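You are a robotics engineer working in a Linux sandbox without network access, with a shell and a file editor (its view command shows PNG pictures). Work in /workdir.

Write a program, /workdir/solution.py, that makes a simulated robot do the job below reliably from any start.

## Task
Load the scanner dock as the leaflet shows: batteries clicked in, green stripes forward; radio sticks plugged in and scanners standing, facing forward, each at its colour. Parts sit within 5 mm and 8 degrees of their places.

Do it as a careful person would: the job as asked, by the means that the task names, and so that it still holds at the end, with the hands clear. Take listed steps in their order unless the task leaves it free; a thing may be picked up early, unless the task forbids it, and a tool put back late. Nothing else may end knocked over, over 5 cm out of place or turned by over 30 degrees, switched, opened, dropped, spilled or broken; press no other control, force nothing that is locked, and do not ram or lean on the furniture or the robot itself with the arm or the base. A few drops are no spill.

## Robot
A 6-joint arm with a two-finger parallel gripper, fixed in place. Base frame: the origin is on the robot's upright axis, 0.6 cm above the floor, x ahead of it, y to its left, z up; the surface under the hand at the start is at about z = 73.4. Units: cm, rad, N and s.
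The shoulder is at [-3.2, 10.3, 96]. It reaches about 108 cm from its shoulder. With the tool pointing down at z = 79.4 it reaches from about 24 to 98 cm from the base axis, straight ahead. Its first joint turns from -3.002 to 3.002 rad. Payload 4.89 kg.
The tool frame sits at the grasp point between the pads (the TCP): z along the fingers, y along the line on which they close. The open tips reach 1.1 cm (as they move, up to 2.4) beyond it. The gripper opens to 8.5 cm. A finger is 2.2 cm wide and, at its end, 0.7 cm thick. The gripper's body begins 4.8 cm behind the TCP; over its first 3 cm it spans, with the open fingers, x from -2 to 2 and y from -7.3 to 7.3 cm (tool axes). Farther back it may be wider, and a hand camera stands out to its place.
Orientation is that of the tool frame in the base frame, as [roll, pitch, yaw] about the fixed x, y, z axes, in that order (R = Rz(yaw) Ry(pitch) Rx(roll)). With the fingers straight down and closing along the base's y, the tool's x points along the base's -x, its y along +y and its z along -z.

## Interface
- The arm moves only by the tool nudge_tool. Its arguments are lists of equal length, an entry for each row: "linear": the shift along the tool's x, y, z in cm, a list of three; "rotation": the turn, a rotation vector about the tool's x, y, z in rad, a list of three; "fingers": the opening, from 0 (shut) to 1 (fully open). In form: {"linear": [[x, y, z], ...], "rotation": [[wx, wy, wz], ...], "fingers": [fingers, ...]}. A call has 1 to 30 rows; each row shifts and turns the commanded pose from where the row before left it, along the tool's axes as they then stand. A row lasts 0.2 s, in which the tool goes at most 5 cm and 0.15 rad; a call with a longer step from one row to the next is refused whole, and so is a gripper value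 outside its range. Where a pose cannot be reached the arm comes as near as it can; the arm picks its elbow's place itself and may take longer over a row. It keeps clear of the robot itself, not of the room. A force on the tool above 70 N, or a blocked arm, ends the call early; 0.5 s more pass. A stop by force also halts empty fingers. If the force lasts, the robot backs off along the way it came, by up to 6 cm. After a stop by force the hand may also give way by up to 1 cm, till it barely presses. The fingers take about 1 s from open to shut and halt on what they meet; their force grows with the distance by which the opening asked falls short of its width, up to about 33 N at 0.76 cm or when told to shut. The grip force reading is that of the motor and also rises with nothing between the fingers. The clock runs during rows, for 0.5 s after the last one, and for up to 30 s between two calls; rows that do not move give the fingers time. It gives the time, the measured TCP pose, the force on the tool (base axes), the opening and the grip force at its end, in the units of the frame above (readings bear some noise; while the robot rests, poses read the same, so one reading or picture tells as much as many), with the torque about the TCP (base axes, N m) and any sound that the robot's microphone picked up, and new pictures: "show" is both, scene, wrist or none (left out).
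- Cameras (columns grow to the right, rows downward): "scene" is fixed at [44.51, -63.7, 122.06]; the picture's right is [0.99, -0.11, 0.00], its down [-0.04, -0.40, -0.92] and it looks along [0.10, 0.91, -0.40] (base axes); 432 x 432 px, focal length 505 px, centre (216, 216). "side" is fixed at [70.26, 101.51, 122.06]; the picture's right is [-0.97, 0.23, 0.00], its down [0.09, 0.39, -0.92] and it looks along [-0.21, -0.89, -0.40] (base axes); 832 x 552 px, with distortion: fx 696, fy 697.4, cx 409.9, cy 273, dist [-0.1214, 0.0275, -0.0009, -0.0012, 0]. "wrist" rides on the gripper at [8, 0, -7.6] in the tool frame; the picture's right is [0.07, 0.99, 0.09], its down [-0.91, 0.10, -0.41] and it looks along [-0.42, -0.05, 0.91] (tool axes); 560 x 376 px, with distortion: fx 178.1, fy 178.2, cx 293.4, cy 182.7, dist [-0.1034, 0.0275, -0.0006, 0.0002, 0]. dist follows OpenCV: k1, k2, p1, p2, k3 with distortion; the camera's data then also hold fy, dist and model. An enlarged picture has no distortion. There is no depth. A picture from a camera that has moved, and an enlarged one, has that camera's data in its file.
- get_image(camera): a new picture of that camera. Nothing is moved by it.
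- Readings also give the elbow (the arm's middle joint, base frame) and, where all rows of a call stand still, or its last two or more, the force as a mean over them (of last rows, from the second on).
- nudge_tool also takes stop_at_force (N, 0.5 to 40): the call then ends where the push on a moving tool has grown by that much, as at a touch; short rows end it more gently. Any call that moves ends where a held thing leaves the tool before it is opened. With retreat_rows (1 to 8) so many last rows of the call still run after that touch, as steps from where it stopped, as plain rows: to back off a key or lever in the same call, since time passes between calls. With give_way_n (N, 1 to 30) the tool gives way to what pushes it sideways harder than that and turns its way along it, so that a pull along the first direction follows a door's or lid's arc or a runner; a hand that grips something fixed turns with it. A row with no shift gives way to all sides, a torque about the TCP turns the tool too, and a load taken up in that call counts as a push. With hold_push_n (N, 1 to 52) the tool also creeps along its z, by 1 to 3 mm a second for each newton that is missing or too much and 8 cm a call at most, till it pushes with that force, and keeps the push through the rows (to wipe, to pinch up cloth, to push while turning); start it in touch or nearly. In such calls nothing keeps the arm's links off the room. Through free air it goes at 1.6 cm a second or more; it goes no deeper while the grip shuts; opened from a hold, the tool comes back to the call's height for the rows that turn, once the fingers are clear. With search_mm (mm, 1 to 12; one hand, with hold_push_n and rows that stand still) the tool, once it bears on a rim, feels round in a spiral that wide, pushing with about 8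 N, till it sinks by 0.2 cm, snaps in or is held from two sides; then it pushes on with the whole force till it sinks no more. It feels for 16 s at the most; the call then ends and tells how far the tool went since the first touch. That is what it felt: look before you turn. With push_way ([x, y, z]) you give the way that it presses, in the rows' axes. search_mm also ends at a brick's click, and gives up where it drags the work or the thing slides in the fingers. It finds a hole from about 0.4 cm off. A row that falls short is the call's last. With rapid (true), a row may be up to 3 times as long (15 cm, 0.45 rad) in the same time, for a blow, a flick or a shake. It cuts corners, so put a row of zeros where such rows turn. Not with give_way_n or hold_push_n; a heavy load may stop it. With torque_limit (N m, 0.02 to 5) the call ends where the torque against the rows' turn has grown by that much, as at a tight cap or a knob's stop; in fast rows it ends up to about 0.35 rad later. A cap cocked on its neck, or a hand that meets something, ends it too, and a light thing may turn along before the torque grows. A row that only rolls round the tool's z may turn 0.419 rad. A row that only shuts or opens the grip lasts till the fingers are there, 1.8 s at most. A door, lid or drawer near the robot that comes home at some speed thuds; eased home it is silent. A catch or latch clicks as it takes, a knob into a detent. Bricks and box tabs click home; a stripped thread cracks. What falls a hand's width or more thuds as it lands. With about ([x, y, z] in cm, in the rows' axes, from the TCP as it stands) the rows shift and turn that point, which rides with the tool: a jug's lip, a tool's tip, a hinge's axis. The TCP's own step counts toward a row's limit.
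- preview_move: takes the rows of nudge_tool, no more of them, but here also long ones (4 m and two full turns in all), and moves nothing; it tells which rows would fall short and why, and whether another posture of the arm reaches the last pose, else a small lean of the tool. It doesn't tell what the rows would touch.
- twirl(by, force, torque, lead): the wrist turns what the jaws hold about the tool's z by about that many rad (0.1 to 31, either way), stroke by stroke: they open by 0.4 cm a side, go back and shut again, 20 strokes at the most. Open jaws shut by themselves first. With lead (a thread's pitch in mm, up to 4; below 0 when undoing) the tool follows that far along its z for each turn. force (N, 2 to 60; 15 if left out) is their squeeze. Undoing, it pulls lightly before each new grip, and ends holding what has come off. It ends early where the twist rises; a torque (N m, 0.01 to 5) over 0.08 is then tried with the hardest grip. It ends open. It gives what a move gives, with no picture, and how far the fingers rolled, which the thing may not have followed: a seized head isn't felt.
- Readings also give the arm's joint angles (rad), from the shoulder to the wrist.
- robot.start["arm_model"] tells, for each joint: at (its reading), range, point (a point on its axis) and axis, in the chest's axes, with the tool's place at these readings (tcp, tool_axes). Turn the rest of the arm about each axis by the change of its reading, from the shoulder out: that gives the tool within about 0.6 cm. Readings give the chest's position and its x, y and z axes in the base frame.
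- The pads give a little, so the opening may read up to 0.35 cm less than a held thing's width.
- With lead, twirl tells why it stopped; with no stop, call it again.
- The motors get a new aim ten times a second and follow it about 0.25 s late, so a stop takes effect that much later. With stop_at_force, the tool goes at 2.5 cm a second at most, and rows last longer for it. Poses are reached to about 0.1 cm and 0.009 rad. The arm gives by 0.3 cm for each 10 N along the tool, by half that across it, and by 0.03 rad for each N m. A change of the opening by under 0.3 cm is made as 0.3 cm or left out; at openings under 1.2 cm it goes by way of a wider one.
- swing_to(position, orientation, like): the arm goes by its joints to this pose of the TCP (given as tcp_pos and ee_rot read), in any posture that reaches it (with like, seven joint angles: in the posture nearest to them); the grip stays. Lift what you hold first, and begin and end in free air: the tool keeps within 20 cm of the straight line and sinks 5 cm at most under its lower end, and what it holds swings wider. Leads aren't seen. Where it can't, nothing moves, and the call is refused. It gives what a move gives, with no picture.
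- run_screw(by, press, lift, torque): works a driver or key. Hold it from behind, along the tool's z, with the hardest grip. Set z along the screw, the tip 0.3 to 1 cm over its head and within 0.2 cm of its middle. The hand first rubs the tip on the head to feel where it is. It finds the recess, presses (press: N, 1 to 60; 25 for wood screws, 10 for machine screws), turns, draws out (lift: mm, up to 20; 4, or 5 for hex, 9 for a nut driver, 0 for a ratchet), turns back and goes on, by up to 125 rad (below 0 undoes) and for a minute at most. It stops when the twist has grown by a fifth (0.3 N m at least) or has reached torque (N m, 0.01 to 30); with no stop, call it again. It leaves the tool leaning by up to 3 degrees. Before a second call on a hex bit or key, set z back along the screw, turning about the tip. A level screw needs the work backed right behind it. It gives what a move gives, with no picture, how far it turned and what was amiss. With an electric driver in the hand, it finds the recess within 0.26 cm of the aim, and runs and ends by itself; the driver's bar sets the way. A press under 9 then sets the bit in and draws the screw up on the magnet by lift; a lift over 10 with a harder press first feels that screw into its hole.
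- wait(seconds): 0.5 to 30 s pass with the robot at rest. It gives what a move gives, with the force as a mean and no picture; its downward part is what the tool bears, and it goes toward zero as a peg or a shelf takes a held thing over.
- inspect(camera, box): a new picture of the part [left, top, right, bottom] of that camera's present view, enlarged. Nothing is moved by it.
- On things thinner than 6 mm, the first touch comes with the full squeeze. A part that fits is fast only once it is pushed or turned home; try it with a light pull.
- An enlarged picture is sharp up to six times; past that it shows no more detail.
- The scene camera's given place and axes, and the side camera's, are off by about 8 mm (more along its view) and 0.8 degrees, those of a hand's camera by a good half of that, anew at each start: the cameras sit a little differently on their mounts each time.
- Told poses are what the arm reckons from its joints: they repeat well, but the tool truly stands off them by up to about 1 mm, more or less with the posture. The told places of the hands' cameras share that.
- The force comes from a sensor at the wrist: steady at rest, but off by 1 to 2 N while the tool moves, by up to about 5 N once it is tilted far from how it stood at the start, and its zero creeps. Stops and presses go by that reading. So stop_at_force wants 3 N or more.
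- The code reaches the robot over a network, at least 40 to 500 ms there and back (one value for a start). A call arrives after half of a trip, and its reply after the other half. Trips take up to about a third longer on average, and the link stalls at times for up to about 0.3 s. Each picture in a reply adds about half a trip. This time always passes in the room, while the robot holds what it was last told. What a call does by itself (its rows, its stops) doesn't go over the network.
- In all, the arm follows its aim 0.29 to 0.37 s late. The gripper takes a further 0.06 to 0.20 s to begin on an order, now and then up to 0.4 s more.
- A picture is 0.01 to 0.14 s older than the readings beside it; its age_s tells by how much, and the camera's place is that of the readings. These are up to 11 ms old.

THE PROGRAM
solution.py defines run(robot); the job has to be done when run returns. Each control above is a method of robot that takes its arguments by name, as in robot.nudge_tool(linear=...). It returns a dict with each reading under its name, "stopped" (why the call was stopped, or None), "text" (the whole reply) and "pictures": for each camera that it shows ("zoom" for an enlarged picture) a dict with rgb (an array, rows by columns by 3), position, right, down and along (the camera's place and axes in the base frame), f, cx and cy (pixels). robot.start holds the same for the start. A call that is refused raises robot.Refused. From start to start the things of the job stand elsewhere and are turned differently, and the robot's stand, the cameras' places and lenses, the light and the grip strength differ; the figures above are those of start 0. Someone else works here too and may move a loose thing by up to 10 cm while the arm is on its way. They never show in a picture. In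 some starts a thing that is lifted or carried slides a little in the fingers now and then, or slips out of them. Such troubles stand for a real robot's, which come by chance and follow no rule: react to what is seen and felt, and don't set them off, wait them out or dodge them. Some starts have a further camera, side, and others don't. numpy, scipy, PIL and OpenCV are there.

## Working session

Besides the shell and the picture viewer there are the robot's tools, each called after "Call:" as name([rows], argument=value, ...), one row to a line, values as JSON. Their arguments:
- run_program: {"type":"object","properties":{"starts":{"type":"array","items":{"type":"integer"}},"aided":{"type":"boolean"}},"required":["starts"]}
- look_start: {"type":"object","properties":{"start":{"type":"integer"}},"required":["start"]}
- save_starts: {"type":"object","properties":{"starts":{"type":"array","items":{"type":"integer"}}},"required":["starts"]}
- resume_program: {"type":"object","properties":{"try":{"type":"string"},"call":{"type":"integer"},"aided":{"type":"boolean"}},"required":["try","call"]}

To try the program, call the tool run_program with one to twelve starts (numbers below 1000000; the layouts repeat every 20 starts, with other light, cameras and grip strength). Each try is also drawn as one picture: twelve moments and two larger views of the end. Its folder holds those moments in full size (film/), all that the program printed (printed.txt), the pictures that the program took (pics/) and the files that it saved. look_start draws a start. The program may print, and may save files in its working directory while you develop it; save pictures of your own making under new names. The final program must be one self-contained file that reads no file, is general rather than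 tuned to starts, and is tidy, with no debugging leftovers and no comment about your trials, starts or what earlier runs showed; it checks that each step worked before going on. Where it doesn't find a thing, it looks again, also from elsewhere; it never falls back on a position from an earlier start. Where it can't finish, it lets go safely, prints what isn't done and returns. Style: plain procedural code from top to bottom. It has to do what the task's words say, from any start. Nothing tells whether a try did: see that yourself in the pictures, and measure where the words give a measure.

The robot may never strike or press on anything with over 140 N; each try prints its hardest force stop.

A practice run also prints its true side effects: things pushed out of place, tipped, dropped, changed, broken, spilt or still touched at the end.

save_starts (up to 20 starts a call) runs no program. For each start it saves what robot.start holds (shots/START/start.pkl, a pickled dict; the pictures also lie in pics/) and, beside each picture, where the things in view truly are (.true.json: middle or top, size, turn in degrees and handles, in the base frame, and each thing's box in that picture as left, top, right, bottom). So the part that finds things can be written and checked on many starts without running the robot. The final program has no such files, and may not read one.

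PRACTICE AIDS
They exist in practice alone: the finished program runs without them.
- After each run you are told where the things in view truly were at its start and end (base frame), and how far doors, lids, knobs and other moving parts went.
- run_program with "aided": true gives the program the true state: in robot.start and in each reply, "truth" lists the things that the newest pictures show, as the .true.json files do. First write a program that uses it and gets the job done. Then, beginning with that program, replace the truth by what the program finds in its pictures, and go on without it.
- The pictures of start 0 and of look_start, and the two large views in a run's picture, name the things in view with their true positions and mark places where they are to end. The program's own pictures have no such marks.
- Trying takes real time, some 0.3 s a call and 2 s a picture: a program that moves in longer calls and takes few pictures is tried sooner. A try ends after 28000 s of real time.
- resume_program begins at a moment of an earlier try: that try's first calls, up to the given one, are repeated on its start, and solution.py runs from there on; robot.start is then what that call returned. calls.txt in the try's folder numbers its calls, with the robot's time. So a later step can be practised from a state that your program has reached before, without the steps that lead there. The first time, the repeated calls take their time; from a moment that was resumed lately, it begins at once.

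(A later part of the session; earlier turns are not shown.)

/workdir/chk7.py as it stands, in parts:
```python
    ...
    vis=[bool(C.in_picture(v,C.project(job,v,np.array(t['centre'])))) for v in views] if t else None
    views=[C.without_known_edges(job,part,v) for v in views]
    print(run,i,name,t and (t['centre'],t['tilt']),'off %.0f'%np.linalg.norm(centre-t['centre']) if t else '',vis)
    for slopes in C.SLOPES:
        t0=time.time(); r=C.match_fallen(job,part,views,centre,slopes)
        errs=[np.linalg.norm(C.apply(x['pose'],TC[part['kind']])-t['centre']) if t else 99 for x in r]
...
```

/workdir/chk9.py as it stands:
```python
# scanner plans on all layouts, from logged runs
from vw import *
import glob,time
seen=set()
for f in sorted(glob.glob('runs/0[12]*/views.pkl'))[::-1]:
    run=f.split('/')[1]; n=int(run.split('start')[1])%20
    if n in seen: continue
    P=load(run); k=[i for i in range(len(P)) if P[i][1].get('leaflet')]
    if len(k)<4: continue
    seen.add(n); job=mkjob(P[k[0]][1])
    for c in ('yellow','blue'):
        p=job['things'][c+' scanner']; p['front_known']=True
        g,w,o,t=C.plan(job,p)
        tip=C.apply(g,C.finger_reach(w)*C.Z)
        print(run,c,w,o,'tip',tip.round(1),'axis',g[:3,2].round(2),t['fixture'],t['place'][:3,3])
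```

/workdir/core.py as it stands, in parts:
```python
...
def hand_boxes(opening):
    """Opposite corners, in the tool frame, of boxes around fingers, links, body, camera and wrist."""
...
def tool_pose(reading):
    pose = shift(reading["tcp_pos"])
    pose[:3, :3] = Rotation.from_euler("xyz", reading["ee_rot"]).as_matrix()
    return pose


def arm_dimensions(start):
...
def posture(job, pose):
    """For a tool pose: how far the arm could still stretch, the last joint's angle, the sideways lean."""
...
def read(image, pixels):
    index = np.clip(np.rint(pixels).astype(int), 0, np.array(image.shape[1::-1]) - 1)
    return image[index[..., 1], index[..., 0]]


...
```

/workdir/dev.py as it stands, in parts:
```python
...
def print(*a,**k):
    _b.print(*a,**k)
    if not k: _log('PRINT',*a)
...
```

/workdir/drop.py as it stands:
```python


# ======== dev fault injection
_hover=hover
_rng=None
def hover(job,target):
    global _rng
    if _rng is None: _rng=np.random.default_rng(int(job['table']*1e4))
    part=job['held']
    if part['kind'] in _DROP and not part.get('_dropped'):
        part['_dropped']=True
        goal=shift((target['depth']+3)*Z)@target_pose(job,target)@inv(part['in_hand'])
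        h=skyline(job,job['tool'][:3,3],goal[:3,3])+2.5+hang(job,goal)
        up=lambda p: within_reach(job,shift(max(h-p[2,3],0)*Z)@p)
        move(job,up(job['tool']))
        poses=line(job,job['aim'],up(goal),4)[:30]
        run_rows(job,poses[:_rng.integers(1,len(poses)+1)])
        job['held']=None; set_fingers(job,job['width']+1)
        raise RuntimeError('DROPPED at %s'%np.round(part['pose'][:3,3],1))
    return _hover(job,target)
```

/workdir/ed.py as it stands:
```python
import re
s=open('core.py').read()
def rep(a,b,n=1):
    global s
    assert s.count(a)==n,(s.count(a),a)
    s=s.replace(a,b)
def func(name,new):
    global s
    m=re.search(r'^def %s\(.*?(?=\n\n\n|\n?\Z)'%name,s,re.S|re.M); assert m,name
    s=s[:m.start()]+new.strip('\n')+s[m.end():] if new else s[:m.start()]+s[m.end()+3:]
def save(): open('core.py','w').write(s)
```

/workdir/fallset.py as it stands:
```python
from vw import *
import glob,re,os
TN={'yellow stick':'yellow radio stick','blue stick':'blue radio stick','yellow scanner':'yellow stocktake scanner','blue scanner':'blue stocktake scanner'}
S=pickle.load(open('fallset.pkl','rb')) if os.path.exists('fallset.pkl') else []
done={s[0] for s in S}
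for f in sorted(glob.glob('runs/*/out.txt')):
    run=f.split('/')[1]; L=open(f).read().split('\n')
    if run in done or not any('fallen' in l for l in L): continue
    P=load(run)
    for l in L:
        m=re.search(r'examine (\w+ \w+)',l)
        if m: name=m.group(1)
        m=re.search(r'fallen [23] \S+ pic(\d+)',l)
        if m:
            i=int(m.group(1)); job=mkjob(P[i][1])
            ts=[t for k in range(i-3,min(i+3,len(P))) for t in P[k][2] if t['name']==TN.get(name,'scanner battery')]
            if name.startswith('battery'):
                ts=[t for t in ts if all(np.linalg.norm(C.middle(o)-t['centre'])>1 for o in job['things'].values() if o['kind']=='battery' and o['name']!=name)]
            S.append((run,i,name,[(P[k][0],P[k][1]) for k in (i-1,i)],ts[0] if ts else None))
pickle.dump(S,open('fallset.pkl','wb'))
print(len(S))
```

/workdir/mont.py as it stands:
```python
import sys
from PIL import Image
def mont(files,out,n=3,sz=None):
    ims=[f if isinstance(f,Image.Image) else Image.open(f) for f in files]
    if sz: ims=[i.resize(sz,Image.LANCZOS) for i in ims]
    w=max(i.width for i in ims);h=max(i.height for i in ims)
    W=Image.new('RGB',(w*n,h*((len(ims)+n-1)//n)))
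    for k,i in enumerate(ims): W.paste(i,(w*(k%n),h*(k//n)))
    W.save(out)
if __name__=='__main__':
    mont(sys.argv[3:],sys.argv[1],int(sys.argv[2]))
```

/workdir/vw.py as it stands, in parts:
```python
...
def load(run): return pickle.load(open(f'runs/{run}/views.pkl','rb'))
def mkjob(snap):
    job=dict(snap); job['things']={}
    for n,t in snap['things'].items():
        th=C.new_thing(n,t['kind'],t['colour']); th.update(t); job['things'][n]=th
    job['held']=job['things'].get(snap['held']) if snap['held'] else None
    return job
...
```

View /workdir/v.png

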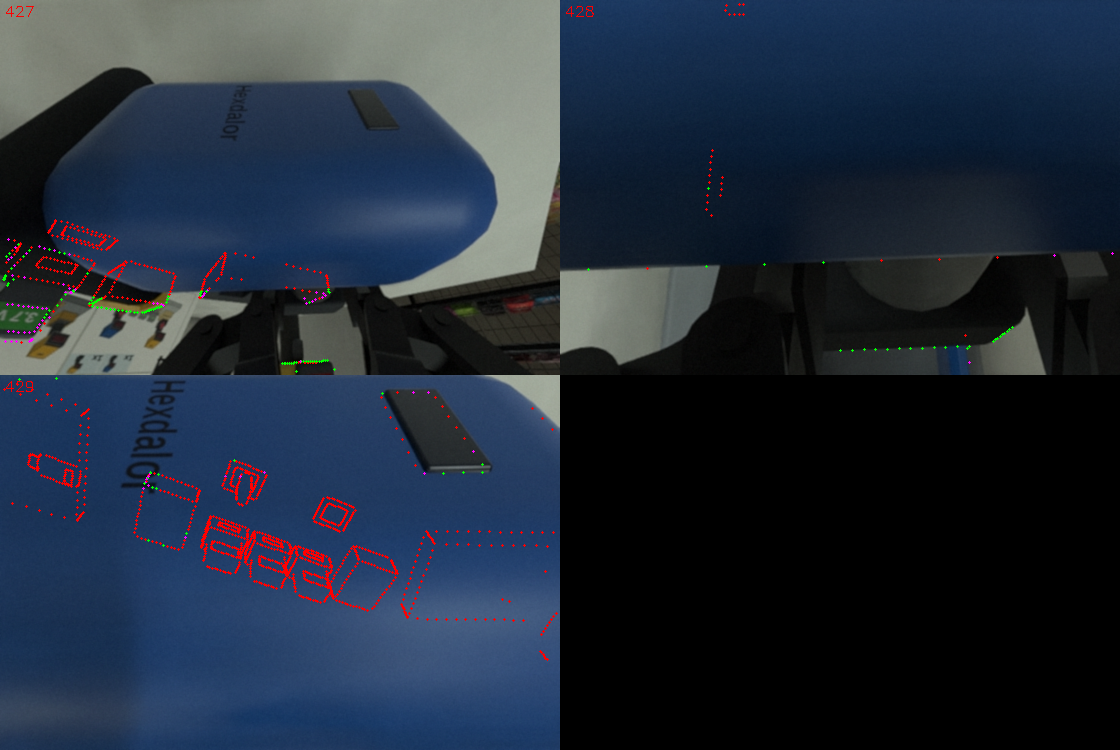

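```bash
cd /workdir && cat > e8.py <<'E'
from ed import rep,func,save
rep("def hidden(points, eye, pose, boxes):\n    \"\"\"Which of the points lie behind one of the boxes, as seen from the eye.\"\"\"",
"def hidden(points, eye, pose, boxes, up_to=1.0):\n    \"\"\"Which of the points have one of the boxes in their line of sight, up to that share of the way to the eye.\"\"\"")
rep("np.minimum(leave, 0.8)","np.minimum(leave, up_to)")
rep('''hand_boxes(view["width"] + 0.1))]
''','''hand_boxes(view["width"] + 0.1), up_to=0.8)]
    if job["held"] and job["held"]["name"] != group[0]["name"]:
        edges = edges[~hidden(edges[:, :3], eye, job["held"]["pose"], job["held"]["boxes"])]
''')
save()
E
python e8.py; python fallset.py; python - <<'E'
s=open('/workdir/chk7.py').read()
s=s.replace("for slopes in C.SLOPES:","for slopes in (C.RESTING_SLOPES,C.LEANING_SLOPES):").replace("centre,slopes)","centre,slopes,0.35)")
s=s.replace("    views=[C.without","    if not vis or not all(vis): continue\n    views=[C.without")
open('/workdir/chk7.py','w').write(s)
E
(python chk7.py scanner > /tmp/sc.txt 2>&1 &) ; timeout 570 python chk7.py battery stick 2>&1 | grep -A2 "^024" | grep -v "^--" | cut -c1-120
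```

```text
59
024_start11 18 battery 1 ([53.4, -62.1, 74.4], 90) off 8 [True, True]
    22s ['err 0.1 tilt 91 ev 0.74', 'err 0.7 tilt 88 ev 0.64', 'err 1.2 tilt 90 ev 0.49']
024_start11 63 blue stick ([49.6, -50.4, 74.0], 90) off 3 [True, True]
    6s ['err 0.2 tilt 93 ev 0.72', 'err 0.4 tilt 87 ev 0.58', 'err 0.9 tilt 92 ev 0.57']
024_start11 90 yellow stick ([50.4, -45.6, 74.4], 90) off 3 [True, True]
    3s ['err 0.3 tilt 92 ev 0.73', 'err 25.3 tilt 165 ev 0.52', 'err 26.1 tilt 166 ev 0.50']
024_start12 18 battery 1 ([62.4, 8.3, 78.0], 90) off 9 [True, True]
    25s ['err 0.1 tilt 90 ev 0.61', 'err 0.9 tilt 97 ev 0.49', 'err 20.9 tilt 90 ev 0.45']
024_start12 48 battery 2 ([77.4, 4.7, 76.4], 149) off 9 [True, True]
    26s ['err 21.7 tilt 96 ev 0.62', 'err 20.6 tilt 9 ev 0.55', 'err 16.9 tilt 91 ev 0.53']
    75s ['err 0.2 tilt 32 ev 0.72', 'err 21.8 tilt 129 ev 0.60', 'err 5.7 tilt 30 ev 0.59']
024_start12 62 battery 2 ([65.1, 11.7, 77.2], 90) off 4 [True, True]
    24s ['err 23.3 tilt 104 ev 0.53', 'err 0.2 tilt 89 ev 0.51', 'err 2.3 tilt 87 ev 0.46']
024_start12 93 battery 3 ([75.3, -35.6, 74.0], 90) off 23 [True, True]
    24s ['err 0.4 tilt 90 ev 0.58', 'err 21.3 tilt 9 ev 0.46', 'err 0.8 tilt 89 ev 0.45']
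024_start12 100 battery 3 ([76.3, -36.9, 74.0], 90) off 3 [True, True]
    12s ['err 0.3 tilt 90 ev 0.60', 'err 0.5 tilt 94 ev 0.45', 'err 17.7 tilt 84 ev 0.45']
024_start12 119 blue stick ([64.2, -5.5, 74.0], 90) off 5 [True, True]
    4s ['err 0.5 tilt 79 ev 0.67', 'err 1.1 tilt 90 ev 0.51', 'err 0.4 tilt 80 ev 0.49']
024_start12 128 yellow stick ([64.9, 4.2, 77.2], 90) off 6 [True, True]
    5s ['err 0.3 tilt 89 ev 0.71', 'err 22.0 tilt 6 ev 0.59', 'err 18.6 tilt 177 ev 0.53']
024_start13 26 battery 2 ([53.5, -37.2, 77.8], 90) off 6 [True, True]
    14s ['err 0.2 tilt 93 ev 0.64', 'err 6.9 tilt 95 ev 0.63', 'err 6.9 tilt 87 ev 0.42']
024_start13 53 battery 3 ([55.7, -24.6, 78.4], 90) off 10 [True, True]
    21s ['err 0.1 tilt 90 ev 0.74', 'err 2.2 tilt 174 ev 0.43', 'err 17.6 tilt 90 ev 0.41']
024_start13 116 blue stick ([57.5, -33.2, 74.7], 90) off 3 [True, True]
    5s ['err 0.1 tilt 92 ev 0.65', 'err 6.3 tilt 176 ev 0.51', 'err 0.5 tilt 95 ev 0.42']
024_start13 126 blue stick ([49.5, -28.6, 74.7], 90) off 9 [True, True]
    4s ['err 0.2 tilt 89 ev 0.78', 'err 0.3 tilt 96 ev 0.61', 'err 14.3 tilt 175 ev 0.53']
024_start13 152 yellow stick ([58.4, -34.2, 74.7], 90) off 5 [True, True]
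    3s ['err 0.2 tilt 90 ev 0.64', 'err 0.8 tilt 80 ev 0.49', 'err 2.2 tilt 169 ev 0.49']
024_start13 363 yellow stick ([54.0, -38.8, 77.3], 90) off 5 [True, True]
    3s ['err 0.3 tilt 97 ev 0.80', 'err 0.4 tilt 102 ev 0.53', 'err 0.4 tilt 86 ev 0.51']
024_start13 399 yellow stick ([54.1, -38.8, 77.3], 90) off 5 [True, True]
    3s ['err 0.1 tilt 92 ev 0.74', 'err 0.4 tilt 95 ev 0.52', 'err 0.4 tilt 99 ev 0.50']
024_start16 19 battery 1 ([78.5, 12.8, 75.1], 90) off 8 [True, True]
    21s ['err 0.1 tilt 89 ev 0.70', 'err 0.6 tilt 90 ev 0.43', 'err 8.5 tilt 89 ev 0.43']
024_start16 38 battery 2 ([73.4, 21.1, 74.3], 90) off 15 [True, True]
    23s ['err 0.3 tilt 82 ev 0.55', 'err 2.1 tilt 91 ev 0.48', 'err 26.0 tilt 94 ev 0.47']
024_start16 86 yellow stick ([68.8, 2.7, 74.3], 90) off 5 [True, True]
    4s ['err 0.3 tilt 96 ev 0.65', 'err 0.9 tilt 87 ev 0.59', 'err 1.8 tilt 174 ev 0.52']
```

```bash
cd /workdir && sleep 420; cat /tmp/sc.txt | cut -c1-120; pgrep -f chk7
```

```text
016_start23 91 yellow scanner ([46.2, 36.6, 82.6], 179) off 15 [True, True]
    70s ['err 0.0 tilt 179 ev 0.85', 'err 2.6 tilt 178 ev 0.43', 'err 28.4 tilt 103 ev 0.43']
016_start23 120 blue scanner ([83.5, 5.5, 78.7], 86) off 16 [True, True]
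    100s ['err 0.1 tilt 87 ev 0.79', 'err 0.5 tilt 86 ev 0.67', 'err 0.9 tilt 88 ev 0.54']
024_start11 120 blue scanner ([48.9, -47.1, 76.0], 86) off 13 [True, True]
    136s ['err 0.0 tilt 87 ev 0.80', 'err 11.1 tilt 93 ev 0.58', 'err 4.2 tilt 87 ev 0.50']
024_start12 154 blue scanner ([52.4, 25.2, 76.2], 68) off 11 [True, True]
    77s ['err 0.6 tilt 83 ev 0.47', 'err 2.2 tilt 84 ev 0.47', 'err 1.8 tilt 94 ev 0.46']
024_start12 179 yellow scanner ([50.3, 28.9, 76.2], 68) off 4 [True, True]
    90s ['err 0.3 tilt 69 ev 0.73', 'err 4.0 tilt 91 ev 0.45', 'err 0.8 tilt 99 ev 0.44']
024_start13 409 blue scanner ([63.8, 3.3, 76.7], 86) off 21 [True, True]
    73s ['err 41.9 tilt 164 ev 0.47', 'err 40.7 tilt 102 ev 0.47', 'err 42.4 tilt 81 ev 0.41']
    215s ['err 45.6 tilt 141 ev 0.45', 'err 43.3 tilt 148 ev 0.44', 'err 40.7 tilt 122 ev 0.44']
024_start13 423 blue scanner ([63.8, 3.3, 76.7], 86) off 20 [True, True]
    107s ['err 0.1 tilt 86 ev 0.84', 'err 11.0 tilt 93 ev 0.47', 'err 0.8 tilt 86 ev 0.45']
5426
```

```bash
cd /workdir && pkill -f chk7; python - <<'E'
from ed import rep,save
rep("RESTING_SLOPES = (0, 90, -90)\nLEANING_SLOPES = (20, 40,","RESTING_SLOPES = (0, 20, 90, -90)\nLEANING_SLOPES = (40,")
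rep("RESTING_SLOPES, 0.55)","RESTING_SLOPES, 0.5)")
save()
E
python chk9.py | grep -v "tip \[.0.  -1.5 11.7\]"; (cat core.py drop.py dev.py; echo "_DROP=('scanner',)
_pio=parts_in_order
parts_in_order=lambda job:[p for p in _pio(job) if p['kind'] in _DROP]") > solution.py
```

```text
Traceback (most recent call last):
  File "/workdir/chk9.py", line 13, in <module>
    g,w,o,t=C.plan(job,p)
            ~~~~~~^^^^^^^
  File "/workdir/core.py", line 1043, in plan
    for way in ways(job, part, goals if part["front_known"] else []):
               ~~~~^^^^^^^^^^^^^^^^^^^^^^^^^^^^^^^^^^^^^^^^^^^^^^^^^
  File "/workdir/core.py", line 958, in ways
    taking = grip_cost + strain(job, start)
                         ~~~~~~^^^^^^^^^^^^
  File "/workdir/core.py", line 949, in strain
    failures = sum(norm((pose - failed)[:3, 3]) < 4 and norm((pose - failed)[:3, :3]) < 0.5 for failed in job["failed"])
                                                                                                          ~~~^^^^^^^^^^
KeyError: 'failed'
```

Call:
run_program(starts=[17,18,19,1,13], aided=true)

```text
start 17: the program ran to its end; ended at 298 s after 148 calls; force stops 0; side effects: none; picture: runs/026_start17/film.png
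truly, at the start (base frame, cm): scanner dock middle [66.5, -44.3, 77.0], turned -134.0 degrees; yellow stocktake scanner middle [90.2, -15.3, 82.2], turned -134.0 degrees; blue stocktake scanner middle [83.4, -22.2, 82.2], turned -134.0 degrees; scanner battery middle [50.3, -60.9, 77.6], turned 31.0 degrees; scanner battery middle [45.6, -63.7, 77.6], turned -149.0 degrees; scanner battery middle [41.0, -66.5, 77.6], turned 31.0 degrees; yellow radio stick middle [45.5, -56.7, 76.7], turned -149.0 degrees; blue radio stick middle [39.5, -60.3, 76.7], turned -153.0 degrees; battery holder middle [44.1, -61.1, 75.0], turned -149.0 degrees
truly, at the end (base frame, cm): scanner dock middle [66.5, -44.3, 77.0], turned -134.0 degrees; yellow stocktake scanner middle [75.2, -35.5, 84.8], turned -134.0 degrees; blue stocktake scanner middle [58.0, -53.4, 84.8], turned -134.0 degrees; scanner battery middle [50.3, -60.9, 77.6], turned 31.0 degrees; scanner battery middle [45.6, -63.7, 77.6], turned -149.0 degrees; scanner battery middle [41.0, -66.5, 77.6], turned 31.0 degrees; yellow radio stick middle [45.5, -56.7, 76.7], turned -149.0 degrees; blue radio stick middle [39.5, -60.3, 76.7], turned -153.0 degrees; scanner dock leaflet middle [86.2, -56.6, 86.9], turned -147.0 degrees; battery holder middle [44.1, -61.1, 75.0], turned -149.0 degrees; scanner holder middle [88.3, -20.2, 75.4], turned -134.0 degrees
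blue scanner: DROPPED at [ 66.5 -46.4  92.6]
yellow scanner: DROPPED at [ 76.5 -36.9  83.3]
All parts are seated in the dock.

start 18: the program ran to its end; ended at 365 s after 163 calls; force stops 0; side effects: none; picture: runs/026_start18/film.png
truly, at the start (base frame, cm): scanner dock middle [65.5, 30.2, 77.4], turned -88.0 degrees; yellow stocktake scanner middle [65.4, 67.4, 82.6], turned -91.0 degrees; blue stocktake scanner middle [65.3, 57.8, 82.6], turned -91.0 degrees; scanner battery middle [66.3, 4.7, 78.0], turned 85.0 degrees; scanner battery middle [65.8, -0.7, 78.0], turned -95.0 degrees; scanner battery middle [65.3, -6.0, 78.0], turned 85.0 degrees; yellow radio stick middle [60.1, 3.4, 77.1], turned 85.0 degrees; blue radio stick middle [59.5, -3.6, 77.1], turned 85.0 degrees; battery holder middle [62.8, -0.4, 75.4], turned -95.0 degrees
truly, at the end (base frame, cm): scanner dock middle [65.5, 30.2, 77.4], turned -88.0 degrees; yellow stocktake scanner middle [65.4, 42.6, 85.2], turned -88.0 degrees; blue stocktake scanner middle [66.0, 17.8, 85.2], turned -88.0 degrees; scanner battery middle [66.3, 4.7, 78.0], turned 85.0 degrees; scanner battery middle [65.8, -0.7, 78.0], turned -95.0 degrees; scanner battery middle [65.3, -6.0, 78.0], turned 85.0 degrees; yellow radio stick middle [60.1, 3.4, 77.1], turned 85.0 degrees; blue radio stick middle [59.5, -3.6, 77.1], turned 85.0 degrees; scanner dock leaflet middle [89.6, 22.2, 87.3], turned -92.0 degrees; battery holder middle [62.8, -0.4, 75.4], turned -95.0 degrees
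blue scanner: DROPPED at [67.8 29.8 93. ]
yellow scanner: DROPPED at [67.4 49.7 83.4]
All parts are seated in the dock.

start 19: the program ran to its end; ended at 942 s after 493 calls; force stops 0; side effects: none; picture: runs/026_start19/film.png
truly, at the start (base frame, cm): scanner dock middle [69.3, -25.6, 76.7], turned -45.0 degrees; yellow stocktake scanner middle [94.2, -9.2, 81.9], turned -164.0 degrees; blue stocktake scanner middle [85.0, -11.9, 81.9], turned -164.0 degrees; scanner battery middle [51.2, -51.1, 77.3], turned 50.0 degrees; scanner battery middle [47.7, -55.2, 77.3], turned -130.0 degrees; scanner battery middle [44.3, -59.4, 77.3], turned 50.0 degrees; yellow radio stick middle [45.4, -48.7, 76.4], turned -130.0 degrees; blue radio stick middle [40.9, -54.0, 76.4], turned 51.0 degrees; battery holder middle [45.4, -53.3, 74.7], turned -130.0 degrees
truly, at the end (base frame, cm): scanner dock middle [69.3, -25.6, 76.7], turned -45.0 degrees; yellow stocktake scanner middle [60.7, -16.7, 84.5], turned -45.0 degrees; blue stocktake scanner middle [78.1, -34.2, 84.5], turned -45.0 degrees; scanner battery middle [51.2, -51.1, 77.3], turned 50.0 degrees; scanner battery middle [47.7, -55.2, 77.3], turned -130.0 degrees; scanner battery middle [44.3, -59.4, 77.3], turned 50.0 degrees; yellow radio stick middle [45.4, -48.7, 76.4], turned -130.0 degrees; blue radio stick middle [40.9, -54.0, 76.4], turned 51.0 degrees; scanner holder middle [90.2, -12.5, 75.1], turned -164.0 degrees; scanner dock leaflet middle [93.6, -43.5, 86.7], turned -137.0 degrees
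blue scanner: DROPPED at [ 82.9 -24.7  92.4]
yellow scanner: DROPPED at [ 72.8 -14.   82.8]
yellow scanner: lost sight of the dock
All parts are seated in the dock.

start 1: the program ran to its end; ended at 686 s after 227 calls; force stops 0; side effects: wj scanner blue on the floor; picture: runs/026_start1/film.png
truly, at the start (base frame, cm): scanner dock middle [59.7, -32.8, 77.1], turned 143.0 degrees; yellow stocktake scanner middle [85.7, -13.1, 82.3], turned -126.0 degrees; blue stocktake scanner middle [80.0, -20.8, 82.3], turned -126.0 degrees; scanner battery middle [46.2, -54.9, 77.7], turned 20.0 degrees; scanner battery middle [41.2, -56.7, 77.7], turned -160.0 degrees; scanner battery middle [36.1, -58.5, 77.7], turned 20.0 degrees; yellow radio stick middle [35.8, -52.2, 76.8], turned 22.0 degrees; blue radio stick middle [42.4, -49.9, 76.8], turned 20.0 degrees; battery holder middle [40.1, -53.9, 75.1], turned -160.0 degrees
truly, at the end (base frame, cm): scanner dock middle [59.7, -32.8, 77.1], turned 143.0 degrees; yellow stocktake scanner middle [69.5, -40.3, 84.9], turned 143.0 degrees; blue stocktake scanner middle [53.7, 17.0, 4.3], turned -122.0 degrees; scanner battery middle [46.2, -54.9, 77.7], turned 20.0 degrees; scanner battery middle [41.2, -56.7, 77.7], turned -160.0 degrees; scanner battery middle [36.1, -58.5, 77.7], turned 20.0 degrees; yellow radio stick middle [35.8, -52.2, 76.8], turned 22.0 degrees; blue radio stick middle [42.4, -49.9, 76.8], turned 20.0 degrees; battery holder middle [40.1, -53.9, 75.1], turned -160.0 degrees; scanner dock leaflet middle [80.4, -53.5, 87.0], turned -145.0 degrees; scanner holder middle [84.5, -18.2, 75.5], turned -126.0 degrees
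blue scanner: DROPPED at [ 61.3 -25.5  92.8]
could not find the blue scanner
yellow scanner: DROPPED at [ 68.5 -41.9  86.5]
Not done: blue scanner

start 13: the program ran to its end; ended at 385 s after 174 calls; force stops 0; side effects: none; picture: runs/026_start13/film.png
truly, at the start (base frame, cm): scanner dock middle [69.4, -19.3, 77.5], turned -134.0 degrees; yellow stocktake scanner middle [88.6, 8.4, 82.7], turned -114.0 degrees; blue stocktake scanner middle [84.7, -0.4, 82.7], turned -114.0 degrees; scanner battery middle [55.0, -41.4, 78.1], turned 48.0 degrees; scanner battery middle [51.4, -45.5, 78.1], turned -132.0 degrees; scanner battery middle [47.9, -49.5, 78.1], turned 48.0 degrees; yellow radio stick middle [44.6, -44.1, 77.2], turned -135.0 degrees; blue radio stick middle [49.3, -38.9, 77.2], turned 48.0 degrees; battery holder middle [49.2, -43.5, 75.5], turned -132.0 degrees
truly, at the end (base frame, cm): scanner dock middle [69.4, -19.3, 77.5], turned -134.0 degrees; yellow stocktake scanner middle [78.2, -10.5, 85.3], turned -134.0 degrees; blue stocktake scanner middle [61.0, -28.3, 85.3], turned -134.0 degrees; scanner battery middle [55.0, -41.4, 78.1], turned 48.0 degrees; scanner battery middle [51.4, -45.5, 78.1], turned -132.0 degrees; scanner battery middle [47.9, -49.5, 78.1], turned 48.0 degrees; yellow radio stick middle [44.6, -44.1, 77.2], turned -135.0 degrees; blue radio stick middle [49.3, -38.9, 77.2], turned 48.0 degrees; scanner dock leaflet middle [92.3, -31.7, 87.5], turned -126.0 degrees; battery holder middle [49.2, -43.5, 75.5], turned -132.0 degrees; scanner holder middle [88.5, 3.2, 75.9], turned -114.0 degrees
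blue scanner: DROPPED at [ 67.1 -23.9  93.1]
yellow scanner: DROPPED at [81.4 -8.7 83.6]
All parts are seated in the dock.
```

```bash
cd /workdir; sed -i "s/job=dict(snap); job\['things'\]={}/job=dict(snap); job['things']={}; job.setdefault('failed',[])/" vw.py; grep -A200 "yellow scanner: DROPPED" runs/026_start19/out.txt | grep -v "find dock False" | cut -c1-200 | head -30; grep -m3 "find dock False" <(grep -A200 "yellow scanner: DROPPED" runs/026_start19/out.txt); python chk9.py | grep -v "tip \[.0.  -1.5 11.7\]"
```

```text
 229.1 PRINT yellow scanner: DROPPED at [ 72.8 -14.   82.8]
 234.6 examine yellow scanner False True pic34 sup[0.13, '..', 0.19] [ 70.72 -14.31  81.32] yaw -82.0 tilt 0.5 ERR [2.82 9.29 0.62] yaw -140.0 truetilt 101 seat 11.09 0.640
 243.1 fallen 4 0.73 pic36 sup[0.73, '..', 0.95] ['[ 67.96 -23.59  80.52] yaw 53.7 tilt 100.1 ERR [ 0.06  0.01 -0.18] yaw -4.3 truetilt 101', '[ 69.55 -23.79  78.73] yaw -19.2 tilt 100.7 ERR [ 1.65 -0
 283.7 examine yellow scanner True True pic38 sup[0.65, '..', 0.74] [ 67.99 -23.5   80.53] yaw 50.5 tilt 98.0 ERR [ 0.09  0.1  -0.17] yaw -7.5 truetilt 101 seat 12.52 1.949
 283.7    plan pitch -59 width 3.3 open 5.7 dock [-12.4   2.2   3.2] [[25.2, 1.2, 0.6, 0.0], [48.7, 0.3, 0.3, 0.0]]
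 304.8    picked pic39 sup[0.66] 3.36 [ 5.41 -0.64  4.8 ] [-49.2   6.8]
 304.8    grip pic40 sup[0.57, '..', 0.7] [ 0.91 -0.49  8.98] [-29.    6.6] [ 68.02 -24.02  83.55] yaw -113.2 tilt 68.7 ERR [ 0.02 -0.32 -2.15] yaw -173.2 truetilt 100
 716.6    grip pic95 sup[0.53, '..', 0.84] [ 6.07 -0.56  3.26] [-51.2   6.7] [ 67.27 -24.61  86.2 ] yaw 61.2 tilt 131.1 ERR [-0.33 -0.61  0.7 ] yaw -0.8 truetilt 131
 716.6    hover pic95 sup[] [ 69.32 -25.53  76.54] yaw -45.6 tilt 0.0 ERR [ 0.02  0.07 -0.16] yaw -0.6 truetilt 0
 722.2       rows {'stop_at_force': 5} [70.01, -23.27, 82.24] [0.2, -1.1, 1.0] 3.36 ['TOUCH'] [-0.05  0.03] h=1.22
 724.0       rows {'hold_push_n': 6} [69.98, -23.22, 82.24] [0.1, 0.0, 6.1] 3.36 [] [-0.02 -0.02] h=1.22
 725.8       rows {'hold_push_n': 12} [69.98, -23.22, 82.24] [-1.0, 1.0, 11.1] 3.36 [] [-0.03 -0.02] h=1.22
 727.1    grip pic96 sup[0.83, '..', 0.83] [ 5.86 -0.64  3.62] [-51.1   6.8] [ 67.88 -23.41  81.52] yaw 51.5 tilt 98.0 ERR [-0.12 -0.01  0.52] yaw -2.5 truetilt 98
 730.6       rows {'stop_at_force': 5} [70.31, -22.9, 82.28] [-0.7, -0.4, 0.5] 3.36 ['TOUCH'] [0.37 0.04] h=0.83
 732.4       rows {'hold_push_n': 6} [70.32, -22.89, 82.28] [-0.1, 0.6, 3.7] 3.36 [] [0.38 0.05] h=0.84
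 734.2       rows {'hold_push_n': 12} [70.32, -22.89, 82.28] [-1.4, 2.3, 10.7] 3.36 [] [0.38 0.05] h=0.84
 735.6    grip pic97 sup[0.75, '..', 0.76] [ 5.95 -0.68  3.47] [-51.    6.9] [ 68.2  -23.12  81.71] yaw 50.1 tilt 97.8 ERR [-0.1  -0.02  0.71] yaw -2.9 truetilt 98
 739.3       rows {'stop_at_force': 5} [69.94, -23.63, 82.18] [0.4, -0.1, 0.0] 3.36 ['TOUCH'] [-0.32  0.01] h=0.92
 741.1       rows {'hold_push_n': 6} [69.94, -23.63, 82.18] [-0.4, 1.0, 5.0] 3.36 [] [-0.32  0.01] h=0.93
 742.8       rows {'hold_push_n': 12} [69.94, -23.63, 82.18] [-0.6, 2.2, 10.3] 3.36 [] [-0.32  0.01] h=0.93
 744.2    grip pic98 sup[0.63, '..', 0.74] [ 6.43 -0.74  3.13] [-53.2   6.9] [ 67.91 -23.53  81.37] yaw 55.7 tilt 103.3 ERR [0.01 0.27 0.57] yaw 2.7 truetilt 98
 753.4    grip pic99 sup[0.63, '..', 0.63] [ 6.5  -0.75  2.93] [-53.2   7. ] [ 67.93 -23.48  83.7 ] yaw 51.6 tilt 98.4 ERR [-0.07  0.32  0.7 ] yaw 14.6 truetilt 93
 753.4    hover pic99 sup[] [ 69.32 -25.53  76.54] yaw -45.6 tilt 0.0 ERR [ 0.02  0.07 -0.16] yaw -0.6 truetilt 0
 758.1       rows {'stop_at_force': 5} [70.07, -23.58, 82.31] [0.2, -0.3, 1.5] 3.36 ['TOUCH'] [-0.04  0.04] h=1.16
 759.8       rows {'hold_push_n': 6} [70.07, -23.59, 82.29] [0.1, 0.4, 5.9] 3.36 [] [-0.05  0.05] h=1.18
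 761.6       rows {'hold_push_n': 12} [70.06, -23.6, 82.28] [0.3, -1.0, 9.7] 3.36 [] [-0.06  0.05] h=1.19
 763.0    grip pic100 sup[0.7, '..', 0.68] [ 6.45 -0.75  3.07] [-53.2   6.9] [ 67.98 -23.53  81.68] yaw 50.4 tilt 98.0 ERR [-0.02  0.27  0.58] yaw 8.4 truetilt 93
 766.7       rows {'stop_at_force': 5} [70.43, -22.79, 82.19] [0.2, -0.2, 0.0] 3.36 ['TOUCH'] [0.74 0.  ] h=0.87
 768.5       rows {'hold_push_n': 6} [70.43, -22.79, 82.19] [-0.2, 1.0, 5.1] 3.36 [] [0.74 0.01] h=0.86
 770.2       rows {'hold_push_n': 12} [70.43, -22.79, 82.19] [-1.2, 2.0, 9.7] 3.36 [] [0.74 0.01] h=0.86
 322.5 find dock False [None, None] pic42 sup[0.32] 
 328.7 find dock False [0.37, 0.32] pic43 sup[0.28] 
 343.3 find dock False [0.22, 0.74, None, None] pic45 sup[0.94] 
026_start18 yellow 5.4 7.800000000000001 tip [-0.  -1.4 12.2] axis [-0.    0.26 -0.97] dock [-12.4   2.2   3.2]
023_start9 yellow 5.4 7.800000000000001 tip [ 0.  -1.8 13.2] axis [-0.    0.5  -0.87] dock [-12.4   2.2   3.2]
023_start6 yellow 3.3 5.699999999999999 tip [-0.4 -0.1  6.1] axis [-0.87  0.06 -0.5 ] dock [-12.4   2.2   3.2]
023_start15 yellow 5.4 7.800000000000001 tip [-0.  -1.4 12.2] axis [-0.    0.26 -0.97] dock [-12.4   2.2   3.2]
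023_start15 blue 3.3 5.699999999999999 tip [-0.4 -0.1  6.1] axis [-0.87  0.06 -0.5 ] dock [12.4  2.2  3.2]
023_start10 yellow 5.4 7.800000000000001 tip [-0.  -1.4 12.2] axis [-0.    0.26 -0.97] dock [-12.4   2.2   3.2]
018_start14 yellow 5.4 7.800000000000001 tip [-0.  -1.4 12.2] axis [-0.    0.26 -0.97] dock [-12.4   2.2   3.2]
018_start14 blue 5.4 7.800000000000001 tip [ 0.  -2.1 12. ] axis [-0.    0.26 -0.97] dock [12.4  2.2  3.2]
```

```bash
cd /workdir && cat gripset.py; python vw.py 026_start19 40:40 40:41 41:41; python - <<'E'
import pickle, core as C
s=pickle.load(open('shots/0/start.pkl','rb'))
job={'arm':C.arm_dimensions(s)}; print(C.posture(job,C.tool_pose(s)), s['joint angles'])
E
```

```text
from vw import *
import glob
from numpy.linalg import norm, inv
TN={'yellow stick':'yellow radio stick','blue stick':'blue radio stick','yellow scanner':'yellow stocktake scanner','blue scanner':'blue stocktake scanner'}
TC={'stick':(0,0,2.45),'battery':(0,0,3.3),'scanner':(0,-2.08,7.95)}
import re
out=[]
for f in sorted(glob.glob('runs/*/views.pkl')):
    run=f.split('/')[1]
    try: P=load(run)
    except Exception as e: print(run,e); continue
    idx=[int(m.group(1)) for m in re.finditer(r' grip pic(\d+)',open(f'runs/{run}/out.txt').read())]
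    for i in idx:
        pic,snap,truth=P[i][:3]
        if not snap.get('held') or not truth: continue
        th=snap['things'][snap['held']]
        c=C.apply(th['pose'],TC[th['kind']])
        ts=[t for t in truth if t['name']==TN.get(th['name'],'scanner battery')]
        if not ts: continue
        t=min(ts,key=lambda t:norm(c-t['centre']))
        out.append((run,i,pic,snap,t))
print(len(out))
pickle.dump(out,open('gripset.pkl','wb'))
for run,i,pic,snap,t in out:
    th=snap['things'][snap['held']]; c=C.apply(th['pose'],TC[th['kind']]); e=(t['centre']-c)@snap['tool'][:3,:3]
    tilt=np.degrees(np.arccos(min(1,th['pose'][2,2])))
    if abs(e[0])>0.17 or abs(e[2])>0.3 or abs(tilt-t['tilt'])>2.5: print(run,i,th['name'],np.round(e,2),'tilt %.0f true %s'%(tilt,t['tilt']),'inhand z %.2f'%th['in_hand'][2,3],'toolpitch %.0f'%np.degrees(np.arccos(-snap['tool'][2,2])))
(np.float64(27.066757190823495), np.float64(0.7286896542210658), np.float64(0.0004421477922048167)) [0.728, 0.141, 0.0, 1.679, 1.82, 1.571, 0.728]
```

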